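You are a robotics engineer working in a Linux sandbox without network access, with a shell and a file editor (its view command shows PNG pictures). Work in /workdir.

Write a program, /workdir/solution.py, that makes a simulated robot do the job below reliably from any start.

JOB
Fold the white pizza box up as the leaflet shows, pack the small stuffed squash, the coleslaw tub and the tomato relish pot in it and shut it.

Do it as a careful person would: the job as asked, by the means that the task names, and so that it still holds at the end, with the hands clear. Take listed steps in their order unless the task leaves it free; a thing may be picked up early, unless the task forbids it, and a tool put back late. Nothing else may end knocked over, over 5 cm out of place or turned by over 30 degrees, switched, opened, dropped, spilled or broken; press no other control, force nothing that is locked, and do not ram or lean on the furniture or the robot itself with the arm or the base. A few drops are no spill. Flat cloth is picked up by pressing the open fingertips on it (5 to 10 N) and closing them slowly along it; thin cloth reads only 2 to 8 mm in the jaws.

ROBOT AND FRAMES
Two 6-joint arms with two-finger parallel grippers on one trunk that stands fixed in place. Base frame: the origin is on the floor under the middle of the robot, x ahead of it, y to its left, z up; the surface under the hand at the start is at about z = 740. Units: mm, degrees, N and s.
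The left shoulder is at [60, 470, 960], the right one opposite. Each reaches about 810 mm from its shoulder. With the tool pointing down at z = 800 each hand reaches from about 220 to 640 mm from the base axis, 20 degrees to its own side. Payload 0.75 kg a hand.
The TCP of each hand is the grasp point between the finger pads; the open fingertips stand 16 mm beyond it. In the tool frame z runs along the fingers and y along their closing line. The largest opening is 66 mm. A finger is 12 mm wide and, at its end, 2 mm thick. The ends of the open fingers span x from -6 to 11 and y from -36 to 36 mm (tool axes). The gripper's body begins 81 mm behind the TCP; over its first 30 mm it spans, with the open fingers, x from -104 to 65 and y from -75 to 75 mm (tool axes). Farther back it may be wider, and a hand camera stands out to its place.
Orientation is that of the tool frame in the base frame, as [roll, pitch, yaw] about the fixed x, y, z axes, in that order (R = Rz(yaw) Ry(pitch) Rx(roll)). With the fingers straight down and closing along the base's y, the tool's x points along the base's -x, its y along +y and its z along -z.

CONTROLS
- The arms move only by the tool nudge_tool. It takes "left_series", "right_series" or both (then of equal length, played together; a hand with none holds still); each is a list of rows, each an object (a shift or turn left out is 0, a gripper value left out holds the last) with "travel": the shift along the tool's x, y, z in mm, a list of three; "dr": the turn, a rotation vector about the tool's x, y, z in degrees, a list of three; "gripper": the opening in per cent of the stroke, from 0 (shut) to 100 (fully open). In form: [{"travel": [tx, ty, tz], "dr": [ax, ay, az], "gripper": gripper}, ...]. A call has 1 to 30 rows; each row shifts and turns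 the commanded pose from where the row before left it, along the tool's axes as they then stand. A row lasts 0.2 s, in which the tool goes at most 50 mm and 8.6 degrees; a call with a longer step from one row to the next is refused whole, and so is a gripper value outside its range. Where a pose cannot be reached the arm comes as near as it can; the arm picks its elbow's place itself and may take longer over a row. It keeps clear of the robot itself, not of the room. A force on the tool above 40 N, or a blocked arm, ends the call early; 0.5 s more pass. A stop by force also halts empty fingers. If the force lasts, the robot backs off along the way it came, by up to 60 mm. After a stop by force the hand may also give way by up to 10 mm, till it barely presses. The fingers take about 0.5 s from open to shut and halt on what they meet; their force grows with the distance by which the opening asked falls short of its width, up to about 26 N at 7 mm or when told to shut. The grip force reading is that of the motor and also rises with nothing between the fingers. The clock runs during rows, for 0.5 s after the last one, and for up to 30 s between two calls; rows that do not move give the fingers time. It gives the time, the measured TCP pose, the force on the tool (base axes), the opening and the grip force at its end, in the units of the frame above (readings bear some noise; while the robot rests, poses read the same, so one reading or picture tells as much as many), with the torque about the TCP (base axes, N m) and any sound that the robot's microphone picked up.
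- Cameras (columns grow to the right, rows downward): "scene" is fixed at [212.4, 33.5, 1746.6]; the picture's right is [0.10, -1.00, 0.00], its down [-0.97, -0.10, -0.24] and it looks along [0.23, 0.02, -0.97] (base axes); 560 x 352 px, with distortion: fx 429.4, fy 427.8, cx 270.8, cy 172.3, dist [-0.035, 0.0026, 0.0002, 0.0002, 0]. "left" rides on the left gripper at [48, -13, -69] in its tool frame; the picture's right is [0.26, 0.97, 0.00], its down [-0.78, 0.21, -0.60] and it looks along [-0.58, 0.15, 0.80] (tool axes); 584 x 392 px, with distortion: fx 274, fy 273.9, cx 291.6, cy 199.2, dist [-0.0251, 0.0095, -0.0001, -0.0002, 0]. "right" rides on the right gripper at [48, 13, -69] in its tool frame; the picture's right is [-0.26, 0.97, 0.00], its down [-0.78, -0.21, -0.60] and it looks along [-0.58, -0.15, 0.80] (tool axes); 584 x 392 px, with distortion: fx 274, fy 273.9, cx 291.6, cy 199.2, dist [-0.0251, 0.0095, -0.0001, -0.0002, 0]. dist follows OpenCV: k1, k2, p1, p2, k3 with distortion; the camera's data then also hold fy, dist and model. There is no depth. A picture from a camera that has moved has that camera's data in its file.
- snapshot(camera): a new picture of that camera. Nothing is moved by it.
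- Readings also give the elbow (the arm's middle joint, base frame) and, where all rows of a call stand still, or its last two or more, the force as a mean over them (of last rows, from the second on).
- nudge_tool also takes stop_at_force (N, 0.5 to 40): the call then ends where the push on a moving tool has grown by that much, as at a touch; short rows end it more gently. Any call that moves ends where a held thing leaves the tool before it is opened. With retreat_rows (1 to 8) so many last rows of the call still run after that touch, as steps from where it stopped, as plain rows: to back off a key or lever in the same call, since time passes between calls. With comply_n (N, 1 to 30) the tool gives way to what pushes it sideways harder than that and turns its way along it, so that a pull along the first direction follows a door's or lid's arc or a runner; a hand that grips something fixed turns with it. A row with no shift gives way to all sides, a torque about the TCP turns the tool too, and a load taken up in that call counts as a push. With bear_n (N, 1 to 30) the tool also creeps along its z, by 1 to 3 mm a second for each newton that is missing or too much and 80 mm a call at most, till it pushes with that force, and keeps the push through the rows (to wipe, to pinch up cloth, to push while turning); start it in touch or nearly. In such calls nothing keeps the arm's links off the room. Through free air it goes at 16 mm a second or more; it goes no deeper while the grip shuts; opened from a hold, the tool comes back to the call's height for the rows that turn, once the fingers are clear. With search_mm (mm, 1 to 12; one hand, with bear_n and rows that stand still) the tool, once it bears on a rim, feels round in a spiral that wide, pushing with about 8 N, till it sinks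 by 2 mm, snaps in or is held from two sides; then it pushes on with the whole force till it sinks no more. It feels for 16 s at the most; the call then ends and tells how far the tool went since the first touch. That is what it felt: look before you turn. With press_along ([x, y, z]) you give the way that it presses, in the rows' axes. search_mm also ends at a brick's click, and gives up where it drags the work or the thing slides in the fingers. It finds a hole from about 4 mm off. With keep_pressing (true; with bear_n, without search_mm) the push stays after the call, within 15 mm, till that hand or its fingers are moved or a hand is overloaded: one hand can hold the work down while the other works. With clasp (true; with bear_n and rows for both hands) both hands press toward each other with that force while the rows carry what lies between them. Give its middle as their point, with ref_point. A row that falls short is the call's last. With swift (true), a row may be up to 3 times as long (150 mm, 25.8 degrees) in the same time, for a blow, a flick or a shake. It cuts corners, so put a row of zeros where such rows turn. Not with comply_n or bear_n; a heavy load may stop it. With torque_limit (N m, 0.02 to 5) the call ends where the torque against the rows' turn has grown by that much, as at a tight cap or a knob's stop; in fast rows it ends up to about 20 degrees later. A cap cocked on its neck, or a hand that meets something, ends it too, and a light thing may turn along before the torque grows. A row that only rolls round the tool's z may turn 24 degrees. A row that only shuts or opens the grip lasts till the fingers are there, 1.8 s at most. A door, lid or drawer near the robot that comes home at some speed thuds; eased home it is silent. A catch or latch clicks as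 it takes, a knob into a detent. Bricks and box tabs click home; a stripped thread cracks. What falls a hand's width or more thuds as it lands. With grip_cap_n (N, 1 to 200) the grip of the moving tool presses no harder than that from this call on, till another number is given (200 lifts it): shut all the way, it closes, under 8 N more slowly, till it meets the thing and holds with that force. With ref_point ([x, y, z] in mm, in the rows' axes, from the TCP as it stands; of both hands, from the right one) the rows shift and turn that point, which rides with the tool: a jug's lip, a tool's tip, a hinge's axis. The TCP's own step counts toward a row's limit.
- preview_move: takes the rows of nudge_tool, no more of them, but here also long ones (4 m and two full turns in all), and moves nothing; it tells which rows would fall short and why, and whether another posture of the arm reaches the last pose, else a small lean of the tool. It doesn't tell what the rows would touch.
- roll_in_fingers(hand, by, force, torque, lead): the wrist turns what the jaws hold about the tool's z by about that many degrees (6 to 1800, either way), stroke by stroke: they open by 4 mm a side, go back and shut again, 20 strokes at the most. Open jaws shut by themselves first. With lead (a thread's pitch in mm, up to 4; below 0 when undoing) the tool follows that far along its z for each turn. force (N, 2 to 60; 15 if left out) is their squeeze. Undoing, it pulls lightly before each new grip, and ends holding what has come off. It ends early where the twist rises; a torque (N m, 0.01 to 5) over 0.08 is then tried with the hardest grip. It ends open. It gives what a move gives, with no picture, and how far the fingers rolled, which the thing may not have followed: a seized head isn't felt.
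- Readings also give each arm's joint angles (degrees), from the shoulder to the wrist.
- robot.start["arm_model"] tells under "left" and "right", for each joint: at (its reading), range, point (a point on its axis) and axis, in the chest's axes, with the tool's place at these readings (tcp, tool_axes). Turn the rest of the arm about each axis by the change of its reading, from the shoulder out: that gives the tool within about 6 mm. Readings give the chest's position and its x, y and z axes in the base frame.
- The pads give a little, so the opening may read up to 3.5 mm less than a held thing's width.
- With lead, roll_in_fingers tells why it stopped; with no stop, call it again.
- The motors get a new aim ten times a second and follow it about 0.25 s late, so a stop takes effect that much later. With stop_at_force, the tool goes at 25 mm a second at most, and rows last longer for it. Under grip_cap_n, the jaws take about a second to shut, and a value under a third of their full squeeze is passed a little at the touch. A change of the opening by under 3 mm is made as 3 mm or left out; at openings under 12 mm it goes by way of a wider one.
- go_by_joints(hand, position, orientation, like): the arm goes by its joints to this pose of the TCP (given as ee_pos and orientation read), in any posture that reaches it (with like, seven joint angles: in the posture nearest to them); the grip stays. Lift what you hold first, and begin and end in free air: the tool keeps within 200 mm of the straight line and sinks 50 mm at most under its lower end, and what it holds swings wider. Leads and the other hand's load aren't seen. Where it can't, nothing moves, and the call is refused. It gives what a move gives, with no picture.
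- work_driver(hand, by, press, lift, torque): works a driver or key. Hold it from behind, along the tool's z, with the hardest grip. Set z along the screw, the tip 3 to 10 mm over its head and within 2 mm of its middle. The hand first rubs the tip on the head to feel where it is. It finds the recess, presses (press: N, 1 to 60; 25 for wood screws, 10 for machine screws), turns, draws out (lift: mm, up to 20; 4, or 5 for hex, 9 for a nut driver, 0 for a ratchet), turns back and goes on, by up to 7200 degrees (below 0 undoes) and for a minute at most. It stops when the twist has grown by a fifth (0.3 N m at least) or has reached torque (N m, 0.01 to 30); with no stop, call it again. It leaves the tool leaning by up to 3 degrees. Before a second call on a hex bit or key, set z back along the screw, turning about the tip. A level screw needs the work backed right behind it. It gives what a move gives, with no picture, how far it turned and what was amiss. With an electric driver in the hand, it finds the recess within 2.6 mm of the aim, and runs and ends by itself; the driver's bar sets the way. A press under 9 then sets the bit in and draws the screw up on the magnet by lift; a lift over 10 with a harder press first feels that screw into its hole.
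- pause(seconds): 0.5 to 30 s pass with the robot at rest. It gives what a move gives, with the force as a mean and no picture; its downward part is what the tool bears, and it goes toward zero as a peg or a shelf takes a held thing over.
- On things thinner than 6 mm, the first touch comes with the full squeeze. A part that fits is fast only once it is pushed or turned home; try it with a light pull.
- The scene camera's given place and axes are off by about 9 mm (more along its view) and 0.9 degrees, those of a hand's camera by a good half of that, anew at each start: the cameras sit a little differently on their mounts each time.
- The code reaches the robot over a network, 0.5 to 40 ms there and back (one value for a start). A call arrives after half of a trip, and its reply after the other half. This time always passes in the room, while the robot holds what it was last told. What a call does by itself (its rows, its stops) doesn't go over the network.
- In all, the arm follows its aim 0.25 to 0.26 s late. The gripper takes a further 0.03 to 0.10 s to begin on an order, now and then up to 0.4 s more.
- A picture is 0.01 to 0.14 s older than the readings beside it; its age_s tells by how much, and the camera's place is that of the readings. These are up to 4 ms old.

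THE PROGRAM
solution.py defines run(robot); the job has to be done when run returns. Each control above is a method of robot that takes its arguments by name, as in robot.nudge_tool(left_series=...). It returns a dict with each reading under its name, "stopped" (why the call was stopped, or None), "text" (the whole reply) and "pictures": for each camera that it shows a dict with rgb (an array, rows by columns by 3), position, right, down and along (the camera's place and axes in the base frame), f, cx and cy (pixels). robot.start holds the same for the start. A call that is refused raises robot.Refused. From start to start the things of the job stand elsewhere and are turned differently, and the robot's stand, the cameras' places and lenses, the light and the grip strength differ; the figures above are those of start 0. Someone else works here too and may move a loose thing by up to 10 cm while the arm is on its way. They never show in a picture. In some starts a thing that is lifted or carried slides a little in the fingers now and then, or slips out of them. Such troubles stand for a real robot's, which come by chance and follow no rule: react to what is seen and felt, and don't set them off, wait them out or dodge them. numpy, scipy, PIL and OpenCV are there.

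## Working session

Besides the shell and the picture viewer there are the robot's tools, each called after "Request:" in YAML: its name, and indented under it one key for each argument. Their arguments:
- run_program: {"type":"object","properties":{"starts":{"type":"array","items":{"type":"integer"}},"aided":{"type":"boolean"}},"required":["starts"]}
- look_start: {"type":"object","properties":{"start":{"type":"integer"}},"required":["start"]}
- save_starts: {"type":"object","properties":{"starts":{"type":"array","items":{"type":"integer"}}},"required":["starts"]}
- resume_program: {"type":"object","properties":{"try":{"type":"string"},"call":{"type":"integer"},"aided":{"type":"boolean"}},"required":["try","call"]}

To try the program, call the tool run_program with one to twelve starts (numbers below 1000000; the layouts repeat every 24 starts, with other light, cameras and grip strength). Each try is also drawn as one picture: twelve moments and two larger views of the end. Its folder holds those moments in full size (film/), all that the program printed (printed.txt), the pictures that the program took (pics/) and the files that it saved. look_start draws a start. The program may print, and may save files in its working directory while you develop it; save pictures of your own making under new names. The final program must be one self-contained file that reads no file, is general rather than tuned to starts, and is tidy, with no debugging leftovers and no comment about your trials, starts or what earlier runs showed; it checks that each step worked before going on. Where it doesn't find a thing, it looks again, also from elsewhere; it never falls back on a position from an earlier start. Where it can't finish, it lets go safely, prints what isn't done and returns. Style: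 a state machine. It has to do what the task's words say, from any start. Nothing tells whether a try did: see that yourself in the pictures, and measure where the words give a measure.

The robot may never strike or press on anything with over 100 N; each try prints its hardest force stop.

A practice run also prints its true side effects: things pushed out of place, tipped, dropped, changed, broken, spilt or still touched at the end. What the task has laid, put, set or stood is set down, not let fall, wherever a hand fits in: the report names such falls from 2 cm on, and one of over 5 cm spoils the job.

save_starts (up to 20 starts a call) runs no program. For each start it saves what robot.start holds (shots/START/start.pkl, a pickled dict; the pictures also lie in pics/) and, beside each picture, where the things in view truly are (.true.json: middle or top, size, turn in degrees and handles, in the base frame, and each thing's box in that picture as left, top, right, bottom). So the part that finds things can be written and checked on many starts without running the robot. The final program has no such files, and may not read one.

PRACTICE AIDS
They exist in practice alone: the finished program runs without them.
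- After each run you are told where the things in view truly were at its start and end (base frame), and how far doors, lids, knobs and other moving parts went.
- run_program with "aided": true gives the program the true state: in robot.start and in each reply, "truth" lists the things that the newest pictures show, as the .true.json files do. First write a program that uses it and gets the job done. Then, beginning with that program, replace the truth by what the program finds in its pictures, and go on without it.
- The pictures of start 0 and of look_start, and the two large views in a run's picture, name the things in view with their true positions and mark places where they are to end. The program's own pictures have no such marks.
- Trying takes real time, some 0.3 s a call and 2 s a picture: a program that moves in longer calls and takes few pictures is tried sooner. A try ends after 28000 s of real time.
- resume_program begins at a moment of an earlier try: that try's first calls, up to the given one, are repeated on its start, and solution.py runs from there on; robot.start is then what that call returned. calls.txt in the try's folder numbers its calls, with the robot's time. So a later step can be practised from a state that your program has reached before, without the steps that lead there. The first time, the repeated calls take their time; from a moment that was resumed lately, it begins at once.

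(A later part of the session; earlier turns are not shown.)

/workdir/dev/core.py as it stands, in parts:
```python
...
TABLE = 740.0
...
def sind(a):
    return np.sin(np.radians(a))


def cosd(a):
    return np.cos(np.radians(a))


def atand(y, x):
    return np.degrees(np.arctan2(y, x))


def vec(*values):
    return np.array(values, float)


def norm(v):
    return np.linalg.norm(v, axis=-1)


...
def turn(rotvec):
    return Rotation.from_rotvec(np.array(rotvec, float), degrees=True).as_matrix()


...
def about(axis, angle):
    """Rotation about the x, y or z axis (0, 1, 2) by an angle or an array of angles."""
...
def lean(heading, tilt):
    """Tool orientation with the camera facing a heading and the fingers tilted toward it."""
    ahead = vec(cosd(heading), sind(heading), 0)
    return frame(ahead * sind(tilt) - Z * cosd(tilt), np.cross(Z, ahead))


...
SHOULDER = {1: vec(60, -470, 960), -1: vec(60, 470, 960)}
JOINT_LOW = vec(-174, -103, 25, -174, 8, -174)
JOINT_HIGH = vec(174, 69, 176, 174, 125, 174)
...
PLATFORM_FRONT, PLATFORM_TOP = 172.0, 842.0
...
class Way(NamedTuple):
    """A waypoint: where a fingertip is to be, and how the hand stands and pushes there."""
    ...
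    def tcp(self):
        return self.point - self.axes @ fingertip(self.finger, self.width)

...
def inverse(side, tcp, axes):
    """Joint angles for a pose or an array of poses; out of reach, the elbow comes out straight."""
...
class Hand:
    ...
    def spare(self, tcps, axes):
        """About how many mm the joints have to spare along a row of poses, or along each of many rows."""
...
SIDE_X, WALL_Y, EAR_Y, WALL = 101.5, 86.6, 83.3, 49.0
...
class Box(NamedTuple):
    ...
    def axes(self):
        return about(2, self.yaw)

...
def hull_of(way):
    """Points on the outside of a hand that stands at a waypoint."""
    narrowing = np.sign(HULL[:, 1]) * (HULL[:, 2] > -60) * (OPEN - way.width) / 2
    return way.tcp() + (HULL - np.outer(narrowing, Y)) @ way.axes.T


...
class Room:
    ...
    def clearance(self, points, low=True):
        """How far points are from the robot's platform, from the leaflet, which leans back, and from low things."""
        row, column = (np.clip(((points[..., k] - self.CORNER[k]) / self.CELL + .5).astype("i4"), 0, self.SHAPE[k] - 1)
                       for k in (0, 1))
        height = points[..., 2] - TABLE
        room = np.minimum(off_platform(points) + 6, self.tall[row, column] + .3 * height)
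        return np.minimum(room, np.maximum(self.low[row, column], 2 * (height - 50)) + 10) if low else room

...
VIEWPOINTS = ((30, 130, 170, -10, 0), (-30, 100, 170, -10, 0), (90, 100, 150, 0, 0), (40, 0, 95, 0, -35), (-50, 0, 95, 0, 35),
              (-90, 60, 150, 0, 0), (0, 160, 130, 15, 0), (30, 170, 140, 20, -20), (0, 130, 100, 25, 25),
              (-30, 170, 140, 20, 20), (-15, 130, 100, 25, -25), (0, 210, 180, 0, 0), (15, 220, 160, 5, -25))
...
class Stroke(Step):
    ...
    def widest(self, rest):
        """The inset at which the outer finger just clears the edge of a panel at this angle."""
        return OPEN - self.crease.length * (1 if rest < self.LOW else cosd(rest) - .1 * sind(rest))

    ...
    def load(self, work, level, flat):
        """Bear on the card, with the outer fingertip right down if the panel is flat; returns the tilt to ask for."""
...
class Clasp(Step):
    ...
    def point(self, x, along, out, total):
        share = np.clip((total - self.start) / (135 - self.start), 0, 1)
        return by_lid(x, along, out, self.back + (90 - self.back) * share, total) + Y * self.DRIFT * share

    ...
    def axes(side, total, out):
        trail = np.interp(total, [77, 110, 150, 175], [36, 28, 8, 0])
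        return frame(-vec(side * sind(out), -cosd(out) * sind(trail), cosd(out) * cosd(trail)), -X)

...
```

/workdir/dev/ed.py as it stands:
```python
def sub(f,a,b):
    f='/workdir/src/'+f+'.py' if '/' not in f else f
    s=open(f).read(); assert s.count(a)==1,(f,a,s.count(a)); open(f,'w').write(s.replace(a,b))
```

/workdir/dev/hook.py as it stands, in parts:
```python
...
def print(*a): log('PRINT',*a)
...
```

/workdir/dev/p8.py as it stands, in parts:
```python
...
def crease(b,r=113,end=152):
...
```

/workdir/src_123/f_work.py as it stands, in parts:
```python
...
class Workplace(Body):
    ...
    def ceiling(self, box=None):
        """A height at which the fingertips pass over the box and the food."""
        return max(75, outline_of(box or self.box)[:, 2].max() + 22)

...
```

```bash
cd /workdir; sed -n 1,34p runs/124_start214/out.txt | cut -c1-200; grep -n "def viewpoints" -A54 src/f_work.py; grep -h -o "passed its limit at [0-9]* N" runs/1[0-2][0-9]_*/out.txt | sort | uniq -c | sort -k6 -n | tail -8
```

```text
== survey call 0 t 0 cpu 0 angles 
   1 park:460<overview l e [-1.8 -0.7 -3.4] tip [-12.8 830.1 246.6] F [3.7 0.9 0.8] op 66.0/0 r e [0.0 -2.4 -0.4] tip [-73.1 31.0 249.6] F [1.7 1.9 -0.4] op 66.0/0 box 312,-291 -2
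   3 park:460<overview r e [0.8 2.3 0.3] tip [27.5 -245.7 250.3] F [-2.2 0.6 -0.2] op 66.0/0 box 312,-291 -2
  LOOK 1 scene 87 0.78 blur 1.7 moved [-118.5 -136.3] -1.4 err [-10.6 4.3] 0.6 rise -10.0 [-0.4 0.1] 0.8s
   4 travel:454<calibrate r e [2.2 -1.2 1.4] tip [-63.8 -144.3 171.3] F [2.3 0.6 -0.2] op 66.0/0 box 312,-291 -2
   6 travel:454<calibrate r e [0.3 1.3 -2.5] tip [46.6 -106.8 147.5] F [-3.4 -1.8 -0.9] op 66.0/0 box 312,-291 -2
   8 travel:454<calibrate r e [1.7 -1.3 0.2] tip [-8.5 -27.1 95.3] F [0.4 0.3 0.9] op 66.0/0 box 312,-291 -2
   10 travel:454<calibrate r e [1.8 0.9 -0.3] tip [-8.5 -24.7 94.8] F [0.5 -0.4 1.8] op 66.0/0 box 312,-291 -2
   12 travel:454<calibrate r e [0.1 2.3 2.2] tip [-44.1 26.1 152.2] F [-0.3 1.0 -2.2] op 66.0/0 box 312,-291 -2
   right hand out of reach, approached as far as the arm can: row 23 (row 23: the arm would meet the robot's body; short by 5.0 mm and 5.0 degrees)
PRINT survey: a move fell short
   15 let_go:471<run r e [-1.5 0.3 -1.5] tip [-93.6 -178.4 239.7] F [0.2 0.4 -1.6] op 66.0/0 box 312,-291 -2
== survey call 15 t 34 cpu 1 angles 
   16 park:460<overview r e [-0.8 -0.5 -3.8] tip [-74.0 32.7 246.2] F [-1.5 -2.0 -1.7] op 66.0/0 box 312,-291 -2
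   18 park:460<overview r e [-3.4 -2.5 -1.8] tip [23.2 -250.6 248.2] F [-2.9 0.7 -0.6] op 66.0/0 box 312,-291 -2
  LOOK 7 scene 88 0.78 blur 1.6 moved [0.2 0.2] -0.0 err [-10.5 4.5] 0.6 rise -8.6 [-0.3 0.2] 0.1s
   19 travel:454<calibrate r e [0.8 0.2 2.7] tip [-64.9 -142.5 172.6] F [2.5 0.2 0.2] op 66.0/0 box 312,-291 -2
   21 travel:454<calibrate r e [0.6 -0.1 -0.3] tip [47.1 -107.9 149.7] F [-2.8 -1.0 0.1] op 66.0/0 box 312,-291 -2
   23 travel:454<calibrate r e [-0.5 -1.4 0.1] tip [-10.6 -26.9 95.1] F [0.6 0.6 1.4] op 66.0/0 box 312,-291 -2
   25 travel:454<calibrate r e [-1.2 0.3 -0.1] tip [-11.4 -25.4 94.8] F [0.8 0.0 1.9] op 66.0/0 box 312,-291 -2
   27 travel:454<calibrate r e [-1.5 -0.7 -0.5] tip [-45.7 23.3 149.5] F [-1.2 -0.5 -3.1] op 66.0/0 box 312,-291 -2
   right hand out of reach, approached as far as the arm can: row 23 (row 23: the arm would meet the robot's body; short by 5.0 mm and 5.0 degrees)
PRINT survey: a move fell short
   30 let_go:471<run r e [-1.1 -0.8 -2.4] tip [-93.3 -178.9 238.9] F [0.0 0.0 -3.3] op 66.0/0 box 312,-291 -2
== survey call 30 t 67 cpu 2 angles 
   31 park:460<overview r e [-0.4 -2.8 -5.5] tip [-73.8 30.4 244.5] F [-1.7 -1.8 -1.6] op 66.0/0 box 312,-291 -2
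   33 park:460<overview r e [-1.4 -0.6 2.1] tip [25.3 -248.8 252.1] F [-2.4 0.8 -1.1] op 66.0/0 box 312,-291 -2
  LOOK 13 scene 90 0.79 blur 1.6 moved [-0.0 0.1] 0.0 err [-10.5 4.6] 0.6 rise -8.4 [-0.3 0.2] 0.1s
   34 travel:454<calibrate r e [-0.8 0.0 5.0] tip [-66.5 -142.7 174.9] F [3.0 0.7 0.2] op 66.0/0 box 312,-291 -2
   36 travel:454<calibrate r e [-0.2 0.3 -2.1] tip [46.3 -107.5 147.9] F [-2.3 -0.6 -0.3] op 66.0/0 box 312,-291 -2
   38 travel:454<calibrate r e [-2.3 -1.6 -2.2] tip [-12.6 -27.0 92.7] F [1.0 1.5 1.2] op 66.0/0 box 312,-291 -2
   40 travel:454<calibrate r e [-1.5 -3.0 -1.2] tip [-11.7 -28.6 93.7] F [-0.2 0.2 2.2] op 66.0/0 box 312,-291 -2
   42 travel:454<calibrate r e [-2.9 2.1 -0.8] tip [-47.3 26.2 149.2] F [-0.5 -0.1 -3.5] op 66.0/0 box 312,-291 -2
   right hand out of reach, approached as far as the arm can: row 23 (row 23: the arm would meet the robot's body; short by 6.0 mm and 5.0 degrees)
161:    def viewpoints(self, hand, top=0):
162-        """Waypoints from which a hand sees the box from different sides, with its wrist in different postures."""
163-        target = self.box.at(0, -30, 0)
164-        bearing, top = atand(*(target - SHOULDER[hand.side])[1::-1]), max(top, self.ceiling())
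165-        for swing, back, height, tilt, roll in VIEWPOINTS:
166-            heading = bearing + swing * hand.side
167-            ahead = vec(cosd(heading), sind(heading), 0)
168-            way = Way(target - back * ahead + Z * max(height, top + 10), turn(ahead * roll * hand.side) @ lean(heading, tilt))
169-            clear = self.room is None or self.room.clearance(hull_of(way)).min() > 15
170-            if clear and hand.spare(way.tcp()[None], way.axes[None]) > 8 and way.point[0] > PLATFORM_FRONT + 50:
171-                yield way
172-
173-    def find(self, hand, unsure=()):
174-        """Look for the box from other viewpoints, then from above, until it is found and these creases are known."""
175-        for way in itertools.islice(self.viewpoints(hand), 3):
176-            self.travel(hand, way, self.ceiling())
177-            if self.see(hand) and all(self.box.doubts[panel] < 4 for panel in unsure):
178-                return
179-        fit = self.see_from_above()[0]
180-        if not fit:
181-            self.box = self.box._replace(doubts=np.where(self.box.angles > 5, np.maximum(self.box.doubts, 8), 2))
182-            raise Setback("the box is not to be seen")
183-        self.box = fit.box
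184-
185-    def spot(self, hand, item):
186-        """Look for a food with a hand's camera near where it stood, and note where it stands."""
187-        view = self.hand_view(hand, self.picture(hand.name))
188-        seen = self.seek(view, item.food, item.foot, 120)
189-        if item.food.oblong and seen.score > 0:
190-            seen = Spotter(view, item.food).rolled(seen)
191-        confirms = item.score > .9 and norm((seen.foot - item.foot)[:2]) < 8
192-        return self.note(view, seen._replace(score=seen.score + .25 * confirms))
193-
194-    def seek(self, view, food, near=TABLE_MIDDLE, reach=400):
195-        """The likeliest place of a food, other than where another one stands or where it was sought in vain."""
196-        taken = ([self.box.at(*item.foot) for other, item in self.packed.items() if other != food]
197-                 + [item.foot for other, item in self.items.items() if other != food])
198-        return Spotter(view, food).best(vec(*near[:2], TABLE + BOARD), reach, self.misses + taken, self.box)
199-
200-    def note(self, view, item):
201-        """Take a likely sighting as known, standing in the box, on the bare table or on the board."""
202-        if item.score < item.food.likely:
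203-            return None
204-        around = view.pixels(item.seated(TABLE).foot + Spotter.ROUND * (item.food.width / 2 + 12))
205-        bare = np.mean(view.sample(view.green, around[None]) > .55) > .4
206-        self.items[item.food] = item.seated(TABLE + (CARD if self.box.holds(item.foot) else 0 if bare else BOARD))
207-        return self.items[item.food]
208-
209-    def lose(self, food):
210-        self.items.pop(food, None)
211-
212-    def doubt(self, item):
213-        """Take a sighting to have been false, and look afresh for all the food."""
214-        self.items, self.misses = {}, self.misses + [item.foot]
215-
      1 passed its limit at 46 N
      3 passed its limit at 47 N
      1 passed its limit at 50 N
      2 passed its limit at 52 N
      2 passed its limit at 54 N
      1 passed its limit at 55 N
      1 passed its limit at 56 N
      1 passed its limit at 58 N
```

```bash
cd /workdir; grep -n "^VIEWPOINTS" -A3 src/f_work.py; grep -n "def calibrate" -A26 src/f_work.py; grep -n "def survey" -A22 src/f_work.py; grep -h "out of reach, app" runs/12[0-4]_*/out.txt runs/11[23]_*/out.txt | sed 's/row [0-9]*//g; s/[0-9.]* mm and [0-9.]* degrees//' | cut -c1-130 | sort | uniq -c; grep -l "out of reach, app" runs/12[0-4]_*/out.txt runs/11[23]_*/out.txt | tr '\n' ' '
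```

```text
13:VIEWPOINTS = ((30, 130, 170, -10, 0), (-30, 100, 170, -10, 0), (90, 100, 150, 0, 0), (40, 0, 95, 0, -35), (-50, 0, 95, 0, 35),
14-              (-90, 60, 150, 0, 0), (0, 160, 130, 15, 0), (30, 170, 140, 20, -20), (0, 130, 100, 25, 25),
15-              (-30, 170, 140, 20, 20), (-15, 130, 100, 25, -25), (0, 210, 180, 0, 0), (15, 220, 160, 5, -25))
16-
270:    def calibrate(self, hand):
271-        """Find a camera's mount and its arm's joint offsets from pictures of the box. Returns their views."""
272-        shots = []
273-        for way in itertools.islice(self.viewpoints(hand), 6):
274-            self.travel(hand, way, max(self.ceiling(), 95))
275-            shots.append((hand.joints, self.picture(hand.name)))
276-        agreed, camera = max((camera_mount(hand.side, picture) for _, picture in shots),
277-                             key=lambda result: result[0], default=(0, None))
278-        if agreed < .7:
279-            raise Setback(f"the {hand.name} fingers are not to be made out")
280-        hand.camera, sightings = camera, []
281-        for joints, picture in shots:
282-            view = self.hand_view(hand, picture, joints)
283-            expected = self.box._replace(doubts=np.minimum(self.box.doubts, 1.5))
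284-            fit = max((locate(view.nudged(0, tilt), expected, (16, 3, 6, 3))
285-                       for tilt in itertools.product((-4, 0, 4), repeat=2)), key=lambda fit: fit.score)
286-            fit = refine(fit.view, fit.box._replace(angles=expected.angles, doubts=expected.doubts / 2), fit.box,
287-                         (30, 10, 30, 10), (4, 3, 2))
288-            if fit.good(.1):
289-                sightings.append((joints, fit))
290-        box, sightings = hand.calibrate(sightings, self.box, known=self.room is not None)
291-        if not box:
292-            self.park(self.hands.values(), self.ceiling())
293-            self.moved_meanwhile()
294-            raise Setback(f"the {hand.name} camera does not show the box well enough")
295-        self.box = box
296-        return [fit.view.carried(fit.box, box) for _, fit in sightings]
245:    def survey(self):
246-        """Find the blank, calibrate the right arm and the fixed camera on it, and map the table."""
247-        self.scene_camera = None
248-        before = self.see_from_above()[0]
249-        if not before:
250-            self.box = self.box.moved(self.box.axes @ vec(0, 40, 0))
251-            self.find(self.right)
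252-            raise Setback("the box is not to be seen from above")
253-        self.box = before.box
254-        views = self.calibrate(self.right) + [self.look_behind()]
255-        known, self.box = self.box, before.box
256-        after, picture = self.see_from_above()
257-        if not after or norm(after.box.centre - before.box.centre) > 6:
258-            raise Setback("the box was moved")
259-        view, self.box = after.view.carried(after.box, known), known
260-        self.scene_camera = view.eye, view.axes
261-        self.room = Room(known, views + [view, self.scene_view(self.robot.start["pictures"]["scene"])])
262-
263-    def look_behind(self):
264-        """A view of the table beyond the lid, where the fixed camera's picture may end."""
265-        hand, target = self.right, self.box.at(30, -480, 0)
266-        heading = np.clip(atand(*(target - SHOULDER[1])[1::-1]), -50, 0)
267-        self.travel(hand, Way(target + vec(-130 * cosd(heading), -130 * sind(heading), 250), lean(heading, -10)), 200)
     13    right hand out of reach, approached as far as the arm can:  (: the arm would meet the robot's body; short by )
runs/124_start176/out.txt runs/124_start190/out.txt runs/124_start214/out.txt runs/124_start238/out.txt runs/113_start142/out.txt 
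```

```bash
cd /workdir; head -2 runs/124_start214/joints.txt | cut -c1-200; for r in 124_start214 124_start190 124_start176 113_start142; do grep -A3 "out of reach, app" runs/$r/out.txt | grep -v PRINT | grep -o "^ *[0-9]* let_go\|short by.*" | tr '\n' ' '; echo; done; grep -B3 "out of reach, app" runs/124_start176/out.txt | cut -c1-180;  grep -B3 "out of reach, app" runs/124_start190/out.txt | tail -4| cut -c1-180
```

```text
1 -1 1 1 -14.376 -13.517 115.271 0.000 78.246 -14.376 -14.516 -14.042 116.206 -0.092 77.376 -14.525 -15.069 -13.492 115.918 1.059 77.958 -15.293 -0.140 -0.660 0.400 -0.092 -0.200 -0.150 0.000 0.000 0.
1 1 1 1 49.581 -13.427 115.185 0.000 78.242 49.581 49.721 -14.072 115.648 0.082 78.281 49.731 49.519 -13.784 115.606 -0.366 78.137 49.694 0.140 -0.660 0.400 0.082 0.118 0.150 0.000 0.000 0.000 0.000 0
short by 5.0 mm and 5.0 degrees)    15 let_go short by 5.0 mm and 5.0 degrees)    30 let_go short by 6.0 mm and 5.0 degrees)    45 let_go 
short by 5.0 mm and 5.0 degrees)    14 let_go short by 5.0 mm and 4.0 degrees)    28 let_go short by 6.0 mm and 5.0 degrees)    42 let_go short by 27.0 mm and 1.0 degrees)    160 let_go 
short by 5.0 mm and 3.0 degrees)    168 let_go 
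short by 4.0 mm and 0.0 degrees) short by 13.0 mm and 0.0 degrees) 
 STEP Stroke {'crease': 'ns', 'finger': 1, 'middle': array([-101.5, 0.0, 2.8])} margin 1 at [363.5 -187.2] 29 cpu 2.1
   165 travel:454<approach r e [1.8 -0.3 2.3] tip [-93.0 4.4 80.3] F [3.5 1.5 -1.8] op 66.0/0 box 366,-190 29
  LOOK 47 right 65 0.89 blur 1.3 moved [-0.7 -1.7] 0.1 err [-1.6 2.1] -0.4 rise -0.7 [-0.0 0.1] nfe -0(-0)~0.9 fbe 5(0)~2.0 0.1s
   right hand out of reach, approached as far as the arm can: row 3 (row 3: the arm would meet the robot's body; short by 5.0 mm and 3.0 degrees)
 STEP Stroke {'crease': 'ns', 'finger': 1, 'middle': array([-101.5, 45.0, 2.8])} margin -30 at [361.8 -241.6] -4 cpu 1.2
   157 travel:454<approach r e [2.3 -1.3 1.6] tip [-93.2 46.2 79.6] F [1.1 2.8 -0.8] op 65.8/0 box 362,-246 -5
  LOOK 49 right 90 0.92 blur 0.9 moved [-2.0 -0.2] -0.0 err [-2.6 4.1] 1.0 rise -0.6 [-0.2 -0.0] ffe -9(-2)~2.0 0.1s
   right hand out of reach, approached as far as the arm can: row 2 (row 2: the arm would meet the robot's body; short by 27.0 mm and 1.0 degrees)
```

```bash
cd /workdir/dev; cat > vp.py <<'E'
from core import *
import pickle
for r in ('124_start214','124_start176','124_start200','124_start172'):
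    S=pickle.load(open('../runs/%s/states.pkl'%r,'rb'))
    c={'124_start214':(312,-291,-2),'124_start176':(327,-151,30),'124_start200':(511,-321,9),'124_start172':(427,-85,-17)}[r]
    for dx in (-10,0,10):
        target=vec(c[0]+dx,c[1],TABLE)+about(2,c[2])@vec(0,-30,0); side=1
        bearing=atand(*(target-SHOULDER[side])[1::-1]); out=[]
        for swing, back, height, tilt, roll in VIEWPOINTS:
            heading = bearing + swing; ahead = vec(cosd(heading), sind(heading), 0)
            way = Way(target - back * ahead + Z * max(height, 85), turn(ahead * roll) @ lean(heading, tilt))
            q=inverse(1,way.tcp(),way.axes); ok=(np.minimum(q-JOINT_LOW,JOINT_HIGH-q)*[3, 6, 1.7, 2, 2, 2]).min()>8 and way.point[0]>222
            if ok: out.append('%d/%d'%(norm((way.point-SHOULDER[1])[:2]),norm((hull_of(way)-SHOULDER[1])[...,:2]).min()))
            else: out.append('-')
        print(r[-3:],dx,*out)
E
python3 vp.py
```

```text
214 -10 182/121 - 300/228 283/155 283/137 289/214 - - - - - - -
214 0 190/129 - 308/236 291/163 291/146 297/223 - 167/64 - - - - -
214 10 198/137 - 316/244 300/171 300/154 306/231 - 175/63 - - - - -
176 -10 294/234 317/258 412/337 399/265 399/251 404/328 239/139 266/117 269/135 - - - 195/85
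176 0 301/241 323/265 418/344 406/272 406/258 411/335 246/145 273/123 276/142 - 283/172 - 202/91
176 10 308/248 330/272 425/351 413/279 413/265 418/342 253/152 279/129 283/149 - 290/178 - 209/98
200 -10 354/295 378/319 472/397 461/326 461/312 465/389 301/198 325/172 331/197 325/172 337/222 251/191 255/143
200 0 364/305 387/329 481/406 471/335 471/322 474/399 311/207 334/181 341/206 334/181 347/231 261/200 264/153
200 10 373/314 397/339 491/416 480/344 480/332 484/408 320/216 344/190 350/216 344/190 356/240 270/209 274/162
172 -10 391/332 414/356 508/433 498/362 498/349 501/426 338/233 361/207 368/233 361/207 374/257 288/226 291/179
172 0 398/339 421/363 515/440 505/369 505/356 508/433 345/240 367/213 375/241 367/213 381/264 295/233 298/186
172 10 405/346 428/370 522/447 512/376 512/363 515/440 352/247 374/220 382/248 374/220 388/270 302/240 305/193
```

```bash
cd /workdir/dev; cat > _f.py <<'E'
from ed import sub
sub('f_work','''            clear = self.room is None or self.room.clearance(hull_of(way)).min() > 15
            if clear and hand.spare(way.tcp()[None], way.axes[None]) > 8 and way.point[0] > PLATFORM_FRONT + 50:
''','''            hull = hull_of(way)
            off_robot = way.point[0] > PLATFORM_FRONT + 50 and norm((hull - SHOULDER[hand.side])[:, :2]).min() > 100
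            clear = self.room is None or self.room.clearance(hull).min() > 15
            if off_robot and clear and hand.spare(way.tcp()[None], way.axes[None]) > 8:
''')
sub('g_fold','''        return min(self.widest(box.angles[self.crease.panel]) - 4, self.DEEPEST)
''','''        return min(self.widest(box.angles[self.crease.panel]) - 4, self.DEEPEST)

    def aside(self, box):
        """How much farther out than their places the fingers come down, to be clear of the panel's edge."""
        return self.ASIDE
''')
sub('g_fold','''up=work.ceiling(), aside=self.ASIDE))''','''up=work.ceiling(), aside=self.aside(work.box)))''')
sub('g_fold','''        hand, aside = work.right, self.ASIDE
''','''        hand, aside = work.right, self.aside(work.box)
''')
sub('g_fold','''    def best_inset(self, box):
        """As near to the wall as the inner wall's edge allows."""
        overhang = -cosd(np.cumsum(box.angles[[FRONT, TOP, INNER]])) @ (WALL, 7, WALL)
        return min(super().best_inset(box), max(21, overhang + 10))
''','''    @staticmethod
    def overhang(box):
        """How far the inner wall's edge reaches in over the floor."""
        return -cosd(np.cumsum(box.angles[[FRONT, TOP, INNER]])) @ (WALL, 7, WALL)

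    def best_inset(self, box):
        return min(super().best_inset(box), max(21, self.overhang(box) + 12))

    def aside(self, box):
        return np.clip(self.best_inset(box) - self.overhang(box) - 12, 0, self.ASIDE)
''')
E
python3 _f.py; grep -n "def hull_of" -A5 ../src/*.py | cut -c1-170; cd ..; grep -n "STEP\|PRINT\|STOP\|^==" runs/124_start176/out.txt | sed -n 2,44p | cut -c1-170; grep -n "    def choose" -A62 src/f_work.py
```

```text
../src/e_room.py:12:def hull_of(way):
../src/e_room.py-13-    """Points on the outside of a hand that stands at a waypoint."""
../src/e_room.py-14-    narrowing = np.sign(HULL[:, 1]) * (HULL[:, 2] > -60) * (OPEN - way.width) / 2
../src/e_room.py-15-    return way.tcp() + (HULL - np.outer(narrowing, Y)) @ way.axes.T
../src/e_room.py-16-
../src/e_room.py-17-
15:== raise_sides call 18 t 38 cpu 6 angles 
24: STEP Stroke {'crease': 'fs', 'finger': -1, 'middle': array([101.5, 45.0, 2.8])} margin 26 at [356.8 -161.2] 29 cpu 0.3
36:  STOP stopped in row 3 (right hand): the force on the tool passed its limit at 40 N (the readings are from after the
41:== raise_sides call 40 t 70 cpu 7 angles fs=14
42: STEP Stroke {'crease': 'fs', 'finger': -1, 'middle': array([101.5, 45.0, 2.8])} margin 27 at [357.1 -161.1] 29 cpu 0.0
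58:== raise_sides call 55 t 86 cpu 7 angles fs=39
88:  STOP stopped in row 12 (right hand): the force on the tool passed its limit at 40 N (the readings are from after th
92: STEP Stroke {'crease': 'fs', 'finger': -1, 'middle': array([101.5, 45.0, 2.8])} margin -514 at [438.0 -315.6] 26 cpu 1.9
102:PRINT raise sides: the right arm does not reach there
104:== raise_sides call 93 t 142 cpu 9 angles fs=35 fbe=4
137: STEP Stroke {'crease': 'ns', 'finger': -1, 'middle': array([-101.5, 0.0, 2.8])} margin 18 at [381.8 -201.3] 30 cpu 1.2
153:== raise_sides call 136 t 196 cpu 11 angles ns=16 fs=36 fbe=4
175:  STOP stopped in row 5 (right hand): the force on the tool passed its limit at 40 N (the readings are from after the
187: STEP Stroke {'crease': 'ns', 'finger': 1, 'middle': array([-101.5, 0.0, 2.8])} margin 1 at [363.5 -187.2] 29 cpu 2.1
191:PRINT raise sides: a move fell short
193:== raise_sides call 168 t 239 cpu 13 angles ns=16 fs=37 fbe=5
199:  STOP stopped in row 10 (right hand): the force on the tool passed its limit at 40 N (the readings are from after th
227: STEP Stroke {'crease': 'ns', 'finger': -1, 'middle': array([-101.5, 45.0, 2.8])} margin 7 at [435.6 -350.5] 28 cpu 1.2
243:== raise_sides call 211 t 295 cpu 15 angles ns=33 fs=37 fbe=3
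257:  STOP stopped in row 4 (right hand): the force on the tool passed its limit at 40 N (the readings are from after the
277: STEP Stroke {'crease': 'fs', 'finger': -1, 'middle': array([101.5, 45.0, 2.8])} margin -524 at [473.5 -357.1] 24 cpu 1.1
287:PRINT raise sides: the right arm does not reach there
289:== raise_sides call 249 t 343 cpu 17 angles ns=32 fs=37
290: STEP Stroke {'crease': 'ns', 'finger': -1, 'middle': array([-101.5, -45.0, 2.8])} margin 21 at [475.4 -357.2] 24 cpu 0.0
305:== raise_sides call 263 t 367 cpu 17 angles ns=70 fs=37
315: STEP Stroke {'crease': 'fs', 'finger': -1, 'middle': array([101.5, 0.0, 2.8])} margin 42 at [355.3 -171.2] -6 cpu 0.6
331:== raise_sides call 286 t 404 cpu 19 angles ns=70 fs=74
332: STEP Stroke {'crease': 'fs', 'finger': -1, 'middle': array([101.5, 0.0, 2.8])} margin 38 at [355.9 -167.4] -6 cpu 0.0
347:== raise_sides call 301 t 430 cpu 19 angles ns=70 fs=87
357: STEP Stroke {'crease': 'ns', 'finger': 1, 'middle': array([-101.5, 45.0, 2.8])} margin 38 at [418.8 -271.2] -7 cpu 0.6
372:== raise_sides call 324 t 468 cpu 21 angles ns=87 fs=87
373:== turn_ears call 324 t 468 cpu 21 angles ns=87 fs=87
374: STEP Orbit {'corner': (1, -1), 'finger': -1} margin 32 at [416.6 -272.3] -7 cpu 0.0
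385:== turn_ears call 335 t 486 cpu 21 angles ns=87 fs=82 fbe=67
395: STEP Orbit {'corner': (1, 1), 'finger': 1} margin 51 at [360.5 -277.0] 22 cpu 0.5
405:== turn_ears call 353 t 517 cpu 23 angles ns=87 fs=81 ffe=69 fbe=67
415: STEP Orbit {'corner': (-1, -1), 'finger': -1} margin 40 at [409.6 -140.3] 3 cpu 0.6
426:== turn_ears call 372 t 553 cpu 24 angles ns=84 fs=81 ffe=69 nbe=67 fbe=67
436: STEP Orbit {'corner': (-1, 1), 'finger': 1} margin 34 at [390.0 -119.8] -6 cpu 0.4
443:  STOP stopped in row 18 (right hand): the force on the tool passed its limit at 40 N (the readings are from after th
448:== turn_ears call 390 t 579 cpu 27 angles ns=85 fs=81 nfe=61 ffe=69 nbe=67 fbe=67
449:== crease_roll call 390 t 579 cpu 27 angles ns=85 fs=81 nfe=61 ffe=69 nbe=67 fbe=67
459: STEP Stroke {'crease': 'wt', 'finger': 1, 'middle': array([15.0, 135.6, 2.8])} margin 52 at [353.4 -173.9] 13 cpu 0.4
356:    def choose(self, tasks, later=()):
357-        """A step that has room for one of the tasks, each a list of options. The box is moved if there is none."""
358-        for _ in range(4):
359-            margins = [self.scope(options, Places.of(self.box))[:, 0] for options in tasks]
360-            best = max(margin.max() for margin in margins)
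361-            if best >= ENOUGH or not self.make_room(tasks, later, best):
362-                break
363-        if best < 0:
364-            return None
365-        options, margin = next(pair for pair in zip(tasks, margins) if pair[1].max() >= min(best, ENOUGH))
366-        ranked = [index for index in np.argsort(-np.minimum(margin, AMPLE), kind="stable") if margin[index] >= min(best, ENOUGH)]
367-        return options[ranked[self.setbacks % len(ranked)]]
368-
369-    def make_do(self):
370-        """Ask for less room from now on, for the box and for the hands."""
371-        self.room.give = min(self.room.give + 5, 15)
372-        for hand in self.hands.values():
373-            hand.caution = max(hand.caution - 2, 0)
374-
375-    def carriers(self):
376-        """The ways in which the box can be moved in its present shape."""
377-        angles = self.box.angles
378-        walls = [(vec(sx * (SIDE_X + 27 * cosd(angles[side])), y, 28), X) for sx, side in SIDES.items()
379-                 if angles[side] > 65 for y in ((40,) if angles[BACK] > 15 else (0, -40, 40))]
380-        if front_locked(self.box):
381-            walls += [(vec(x, WALL_Y - 3, 28), Y) for x in (-10, -55)]
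382-        slides = [Slide(side, point, across * way_round) for side in self.hands for point, across in walls for way_round in (1, -1)]
383-        return slides + [Drag(heading) for heading in (90, 0, -90) if angles[BACK] < 15] + [Drag(45, 33)] * (not walls)
384-
385-    def make_room(self, tasks, later, margin):
386-        """Move the box toward where the tasks have more room than this margin; tells whether there is such a place."""
387-        carriers = self.carriers()
388-        places = Places.around(self.box, any(carrier.STEERS for carrier in carriers))
389-        berth = self.room.berth(self.box, places)
390-        passable = berth > min(0, berth[0] - 3)
391-        places, berth = places.some(passable), berth[passable]
392-        count = len(berth)
393-        effort, previous = self.roads(carriers, places, berth)
394-        now, afterwards = ([np.clip(self.scope(options, places).max(0), -20, AMPLE) for options in group]
395-                           for group in (tasks, later))
396-        best = np.max(now, 0)
397-        remote = np.maximum(norm((places.centres - (400, -170, TABLE)) * (1.5, 1, 1)) - 130, 0)
398-        worth = (2 * best + .3 * sum(now) + .25 * sum(afterwards) + .5 * np.minimum(berth, 30)
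399-                 - .035 * effort[:count] - .12 * remote)
400-        worth[(best < max(margin, 0) + 6) | (berth < 0)] = -np.inf
401-        if not np.isfinite(worth.max()):
402-            return False
403-        nodes = [worth.argmax()]
404-        while previous[nodes[0]] > 0:
405-            nodes.insert(0, previous[nodes[0]])
406-        leg = places.some(np.array(list(itertools.takewhile(lambda node: node >= count, nodes))) % count)
407-        for values in (*leg, *leg):
408-            values[1:-1] = (values[:-2] + values[1:-1] + values[2:]) / 3
409-        carrier = carriers[nodes[0] // count - 1]
410-        self.enlist(carrier.side)
411-        carrier.carry(self, [self.box._replace(centre=centre, yaw=yaw) for centre, yaw in zip(*leg)])
412-        return True
413-
414-    def roads(self, carriers, places, berth):
415-        """The least effort to get the box to each place, and the way there. Each carrier adds a layer of nodes."""
416-        count, (a, b, apart) = len(places.yaws), places.neighbours()
417-        links = []
418-        for layer, (carrier, margin) in enumerate(zip(carriers, self.margins(carriers, places)), 1):
```

```bash
cd /workdir; grep -n "^ENOUGH\|ENOUGH =\|, ENOUGH" src/*.py | head -3; sed -n '58,92p;104,137p' runs/124_start176/out.txt | grep -v LOOK | cut -c1-150 | grep -i "plan\|carry\|drag\|STOP\|ROOM\|MOVE" | head -40
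```

```text
src/f_work.py:8:ENOUGH, AMPLE = 25, 50  # mm to spare
src/f_work.py:365:        options, margin = next(pair for pair in zip(tasks, margins) if pair[1].max() >= min(best, ENOUGH))
src/f_work.py:366:        ranked = [index for index in np.argsort(-np.minimum(margin, AMPLE), kind="stable") if margin[index] >= min(best, ENOUGH)]
 CARRY Drag [0.0 -72.0 2.8] [353.7 -163.2] 29 -> [461.7 -403.2] 29
   58 carry:1097<g r e [1.6 2.0 5.1] tip [1.3 -66.0 16.0] F [0.8 -0.7 0.8] op 65.8/0 box 353,-166 29
   59 touch:1395<carry r e [-1.5 1.5 -0.2] tip [-2.1 -66.5 2.6] F [0.6 0.5 11.5] op 65.6/0 box 353,-166 29
   60 carry:1100<g r e [2.8 14.0 -1.3] tip [-14.4 -120.1 1.6] F [-2.8 8.1 18.0] op 65.8/0 fs=36 box 456,-337 24
   61 withdraw:1380<carry r e [-3.8 7.7 -10.5] tip [-20.3 -126.0 72.4] F [-0.6 -0.3 -2.8] op 65.8/0 box 456,-338 24
 CARRY Drag [0.0 -72.0 2.8] [452.1 -335.3] 24 -> [356.1 -175.3] 24
   65 carry:1097<g r e [0.3 0.9 2.2] tip [-1.6 -67.0 13.0] F [1.0 -0.5 1.8] op 65.8/0 box 456,-338 24
   66 touch:1395<carry r e [0.7 1.0 -0.1] tip [-1.2 -67.0 2.7] F [1.3 0.4 13.9] op 65.6/0 box 456,-338 24
   67 carry:1100<g r e [-0.4 10.4 1.0] tip [-14.8 4.8 3.8] F [1.4 0.0 0.5] op 65.8/0 box 396,-230 25
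   68 withdraw:1380<carry r e [2.1 -2.5 2.6] tip [-12.0 -7.3 85.4] F [-0.0 1.0 -3.9] op 65.8/0 box 396,-231 25
 CARRY Drag [0.0 -72.0 2.8] [394.9 -227.8] 24 -> [358.9 -167.8] 24
   72 carry:1097<g r e [0.7 0.6 -0.4] tip [-0.3 -66.1 10.4] F [1.0 0.3 1.1] op 65.8/0 box 396,-231 25
   73 touch:1395<carry r e [-1.5 1.2 -0.5] tip [-2.6 -65.5 2.3] F [-4.6 -0.1 17.1] op 65.1/0 box 396,-231 25
   74 carry:1100<g r e [1.5 1.0 0.7] tip [-4.2 -52.3 3.5] F [-3.7 -5.2 12.1] op 65.8/0 box 368,-184 29
   75 withdraw:1380<carry r e [2.4 0.3 -1.4] tip [-4.0 -54.0 81.4] F [-0.2 -0.1 -3.1] op 65.8/0 box 368,-183 29
 CARRY Drag [0.0 -72.0 2.8] [366.0 -180.2] 28 -> [462.0 -400.2] 28
   79 carry:1097<g r e [-0.3 0.9 2.9] tip [-1.6 -66.5 13.7] F [0.8 0.2 1.7] op 65.8/0 box 368,-183 29
   80 touch:1395<carry r e [-0.3 0.5 -0.3] tip [-1.6 -67.1 2.5] F [0.5 -0.6 11.5] op 65.3/0 box 368,-183 29
  STOP stopped in row 12 (right hand): the force on the tool passed its limit at 40 N (the readings are from after th
   81 carry:1100<g r e [0.0 0.0 0.0] tip [-11.0 -111.2 2.2] F [2.7 -3.0 4.8] op 65.8/0 box 428,-299 25
   82 withdraw:1380<carry r e [-3.0 4.9 -6.9] tip [-18.8 -150.6 75.9] F [-0.7 -0.7 -2.9] op 65.8/0 box 442,-317 26
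 CARRY Drag [0.0 -72.0 2.8] [441.1 -313.8] 26 -> [357.1 -173.8] 26
   96 carry:1097<g r e [-0.9 2.0 0.0] tip [-2.4 -66.4 10.8] F [0.9 -1.3 0.5] op 66.0/0 box 431,-325 27
   97 touch:1395<carry r e [-1.2 1.3 -0.7] tip [-2.7 -67.2 2.1] F [0.7 -0.2 12.4] op 66.0/0 box 431,-325 27
   98 carry:1100<g r e [0.2 10.2 0.9] tip [-5.2 -3.3 3.7] F [1.9 -0.6 4.5] op 66.0/0 box 387,-224 31
   99 withdraw:1380<carry r e [-0.1 -2.8 -2.4] tip [-6.8 -14.8 80.4] F [0.3 -0.5 -3.3] op 66.0/0 box 388,-225 31
 CARRY Drag [0.0 -72.0 2.8] [385.5 -222.6] 31 -> [445.5 -402.6] 31
   103 carry:1097<g r e [-2.3 0.3 2.9] tip [-3.8 -67.9 13.7] F [0.4 -0.3 1.7] op 66.0/0 box 388,-225 31
   104 touch:1395<carry r e [-4.3 -0.1 0.1] tip [-6.0 -68.3 2.9] F [-7.4 -0.4 17.4] op 64.6/0 box 388,-225 31
   105 carry:1100<g r e [1.3 6.3 -0.7] tip [-21.7 -117.4 2.1] F [-2.7 6.8 12.8] op 66.0/0 fs=38 box 446,-344 27
   106 withdraw:1380<carry r e [0.5 3.1 -3.4] tip [-21.9 -119.7 79.5] F [0.2 0.1 -2.9] op 66.0/0 box 446,-345 27
 CARRY Drag [0.0 -72.0 2.8] [442.2 -342.6] 27 -> [358.2 -162.6] 27
   110 carry:1097<g r e [-0.1 1.2 1.5] tip [-2.1 -67.2 12.3] F [1.5 -0.2 1.0] op 66.0/0 box 446,-345 27
   111 touch:1395<carry r e [-1.6 1.0 0.1] tip [-3.6 -67.3 2.9] F [-0.1 0.5 10.3] op 65.9/0 box 446,-345 27
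   112 carry:1100<g r e [3.2 -3.6 0.7] tip [-1.5 3.3 3.5] F [-3.8 -3.9 7.9] op 66.0/0 box 398,-231 29
   113 withdraw:1380<carry r e [2.9 -4.7 -3.2] tip [-1.9 2.3 79.6] F [0.5 0.8 -3.0] op 66.0/0 box 398,-231 29
 CARRY Drag [0.0 -72.0 2.8] [396.4 -228.0] 29 -> [360.4 -168.0] 29
   117 carry:1097<g r e [0.6 -0.5 1.4] tip [-0.3 -68.6 12.2] F [1.9 0.6 1.6] op 66.0/0 box 398,-231 29
   118 touch:1395<carry r e [-1.0 -0.5 -0.2] tip [-2.1 -68.5 2.6] F [1.4 -1.4 10.9] op 65.9/0 box 398,-231 29
   119 carry:1100<g r e [-0.5 1.3 0.7] tip [-3.2 -27.3 3.5] F [-4.3 -4.8 9.8] op 65.8/0 box 383,-205 30
```

```bash
cd /workdir && md5sum solution.py sol_123.py && diff -r src src_123 | head -120 && sed -n 300,420p src/f_work.py
```

```text
67058bcea3b2d30995b50c722202f07a  solution.py
67058bcea3b2d30995b50c722202f07a  sol_123.py
diff -r src/f_work.py src_123/f_work.py
169,172c169,170
<             hull = hull_of(way)
<             off_robot = way.point[0] > PLATFORM_FRONT + 50 and norm((hull - SHOULDER[hand.side])[:, :2]).min() > 100
<             clear = self.room is None or self.room.clearance(hull).min() > 15
<             if off_robot and clear and hand.spare(way.tcp()[None], way.axes[None]) > 8:
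---
>             clear = self.room is None or self.room.clearance(hull_of(way)).min() > 15
>             if clear and hand.spare(way.tcp()[None], way.axes[None]) > 8 and way.point[0] > PLATFORM_FRONT + 50:
diff -r src/g_fold.py src_123/g_fold.py
61,64d60
<     def aside(self, box):
<         """How much farther out than their places the fingers come down, to be clear of the panel's edge."""
<         return self.ASIDE
< 
78c74
<         work.approach(hand, self.way(0, OPEN, up=work.ceiling(), aside=self.aside(work.box)))
---
>         work.approach(hand, self.way(0, OPEN, up=work.ceiling(), aside=self.ASIDE))
96c92
<         hand, aside = work.right, self.aside(work.box)
---
>         hand, aside = work.right, self.ASIDE
191,195d186
<     @staticmethod
<     def overhang(box):
<         """How far the inner wall's edge reaches in over the floor."""
<         return -cosd(np.cumsum(box.angles[[FRONT, TOP, INNER]])) @ (WALL, 7, WALL)
< 
197,200c188,190
<         return min(super().best_inset(box), max(21, self.overhang(box) + 12))
< 
<     def aside(self, box):
<         return np.clip(self.best_inset(box) - self.overhang(box) - 12, 0, self.ASIDE)
---
>         """As near to the wall as the inner wall's edge allows."""
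>         overhang = -cosd(np.cumsum(box.angles[[FRONT, TOP, INNER]])) @ (WALL, 7, WALL)
>         return min(super().best_inset(box), max(21, overhang + 10))
    # -- working at the box

    def placed(self, ways):
        return [way.placed(self.box) for way in ways]

    def enlist(self, side):
        """Have a hand calibrated, and the other one out of its way."""
        self.park([self.hands[-side]], self.ceiling())
        if not self.hands[side].calibrated:
            self.calibrate(self.hands[side])

    def ceiling(self, box=None):
        """A height at which the fingertips pass over the box and the food."""
        return max(75, outline_of(box or self.box)[:, 2].max() + 22)

    def approach(self, hand, way, shapes=()):
        """Take a hand to a waypoint over the box and look there."""
        aimed = way.placed(self.box)
        self.travel(hand, aimed, self.ceiling())
        if not self.see(hand, shapes=shapes):
            self.find(hand)
            self.travel(hand, aimed, self.ceiling())
        if norm(way.placed(self.box).point - aimed.point) > 22:
            raise Setback("the box was not where it had been")

    def withdraw(self, hand, ways, bent=()):
        """Leave the box along the waypoints and look at what has become of it, and of these creases."""
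        ways = self.placed(ways)
        if not self.move(hand, ways + ways[-1:], free=True):
            self.glide(hand, ways[-1:] * 2)
        if not self.see(hand) or any(self.box.doubts[panel] > 4 for panel in bent):
            self.find(hand, bent)

    def expect(self, panel, angle, beside=()):
        """Allow for a crease having been bent to rest at about this angle, or less, and for its neighbours yielding."""
        before = self.box.angles[panel]
        self.box = self.box.bent(panel, (before + 3 * angle) / 4, 4 + .4 * abs(angle - before))
        for other in beside:
            self.box = self.box.bent(other, self.box.angles[other], 5)

    def touch(self, hand, way):
        """Press a fingertip on the card at a waypoint, which tells the hand's true height."""
        way = way.placed(self.box)
        self.move(hand, [way._replace(push=NOWHERE), way])
        hand.raised(way.point[2] - hand.tip(way.finger)[2])

    # -- planning

    def margins(self, options, places):
        return np.array([step.margin(self, places) for step in options])

    def scope(self, options, places):
        """The options' margins, with room for the box itself to drift."""
        berths = [self.room.berth(self.box, places, drift) + (2 if drift else 14) for drift in options[0].DRIFTS]
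        return np.minimum(self.margins(options, places), np.min(berths, 0))

    def choose(self, tasks, later=()):
        """A step that has room for one of the tasks, each a list of options. The box is moved if there is none."""
        for _ in range(4):
            margins = [self.scope(options, Places.of(self.box))[:, 0] for options in tasks]
            best = max(margin.max() for margin in margins)
            if best >= ENOUGH or not self.make_room(tasks, later, best):
                break
        if best < 0:
            return None
        options, margin = next(pair for pair in zip(tasks, margins) if pair[1].max() >= min(best, ENOUGH))
        ranked = [index for index in np.argsort(-np.minimum(margin, AMPLE), kind="stable") if margin[index] >= min(best, ENOUGH)]
        return options[ranked[self.setbacks % len(ranked)]]

    def make_do(self):
        """Ask for less room from now on, for the box and for the hands."""
        self.room.give = min(self.room.give + 5, 15)
        for hand in self.hands.values():
            hand.caution = max(hand.caution - 2, 0)

    def carriers(self):
        """The ways in which the box can be moved in its present shape."""
        angles = self.box.angles
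        walls = [(vec(sx * (SIDE_X + 27 * cosd(angles[side])), y, 28), X) for sx, side in SIDES.items()
                 if angles[side] > 65 for y in ((40,) if angles[BACK] > 15 else (0, -40, 40))]
        if front_locked(self.box):
            walls += [(vec(x, WALL_Y - 3, 28), Y) for x in (-10, -55)]
        slides = [Slide(side, point, across * way_round) for side in self.hands for point, across in walls for way_round in (1, -1)]
        return slides + [Drag(heading) for heading in (90, 0, -90) if angles[BACK] < 15] + [Drag(45, 33)] * (not walls)

    def make_room(self, tasks, later, margin):
        """Move the box toward where the tasks have more room than this margin; tells whether there is such a place."""
        carriers = self.carriers()
        places = Places.around(self.box, any(carrier.STEERS for carrier in carriers))
        berth = self.room.berth(self.box, places)
        passable = berth > min(0, berth[0] - 3)
        places, berth = places.some(passable), berth[passable]
        count = len(berth)
        effort, previous = self.roads(carriers, places, berth)
        now, afterwards = ([np.clip(self.scope(options, places).max(0), -20, AMPLE) for options in group]
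                           for group in (tasks, later))
        best = np.max(now, 0)
        remote = np.maximum(norm((places.centres - (400, -170, TABLE)) * (1.5, 1, 1)) - 130, 0)
        worth = (2 * best + .3 * sum(now) + .25 * sum(afterwards) + .5 * np.minimum(berth, 30)
                 - .035 * effort[:count] - .12 * remote)
        worth[(best < max(margin, 0) + 6) | (berth < 0)] = -np.inf
        if not np.isfinite(worth.max()):
            return False
        nodes = [worth.argmax()]
        while previous[nodes[0]] > 0:
            nodes.insert(0, previous[nodes[0]])
        leg = places.some(np.array(list(itertools.takewhile(lambda node: node >= count, nodes))) % count)
        for values in (*leg, *leg):
            values[1:-1] = (values[:-2] + values[1:-1] + values[2:]) / 3
        carrier = carriers[nodes[0] // count - 1]
        self.enlist(carrier.side)
        carrier.carry(self, [self.box._replace(centre=centre, yaw=yaw) for centre, yaw in zip(*leg)])
        return True

    def roads(self, carriers, places, berth):
        """The least effort to get the box to each place, and the way there. Each carrier adds a layer of nodes."""
        count, (a, b, apart) = len(places.yaws), places.neighbours()
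        links = []
        for layer, (carrier, margin) in enumerate(zip(carriers, self.margins(carriers, places)), 1):
            strain, held = 1 + np.clip(30 - margin, 0, 25) / 10 + np.clip(12 - berth, 0, 12) / 6, np.flatnonzero(margin > 8)
            road = (margin[a] > 8) & (margin[b] > 8) & (carrier.STEERS | (np.abs(places.yaws[a] - places.yaws[b]) < 1))
```

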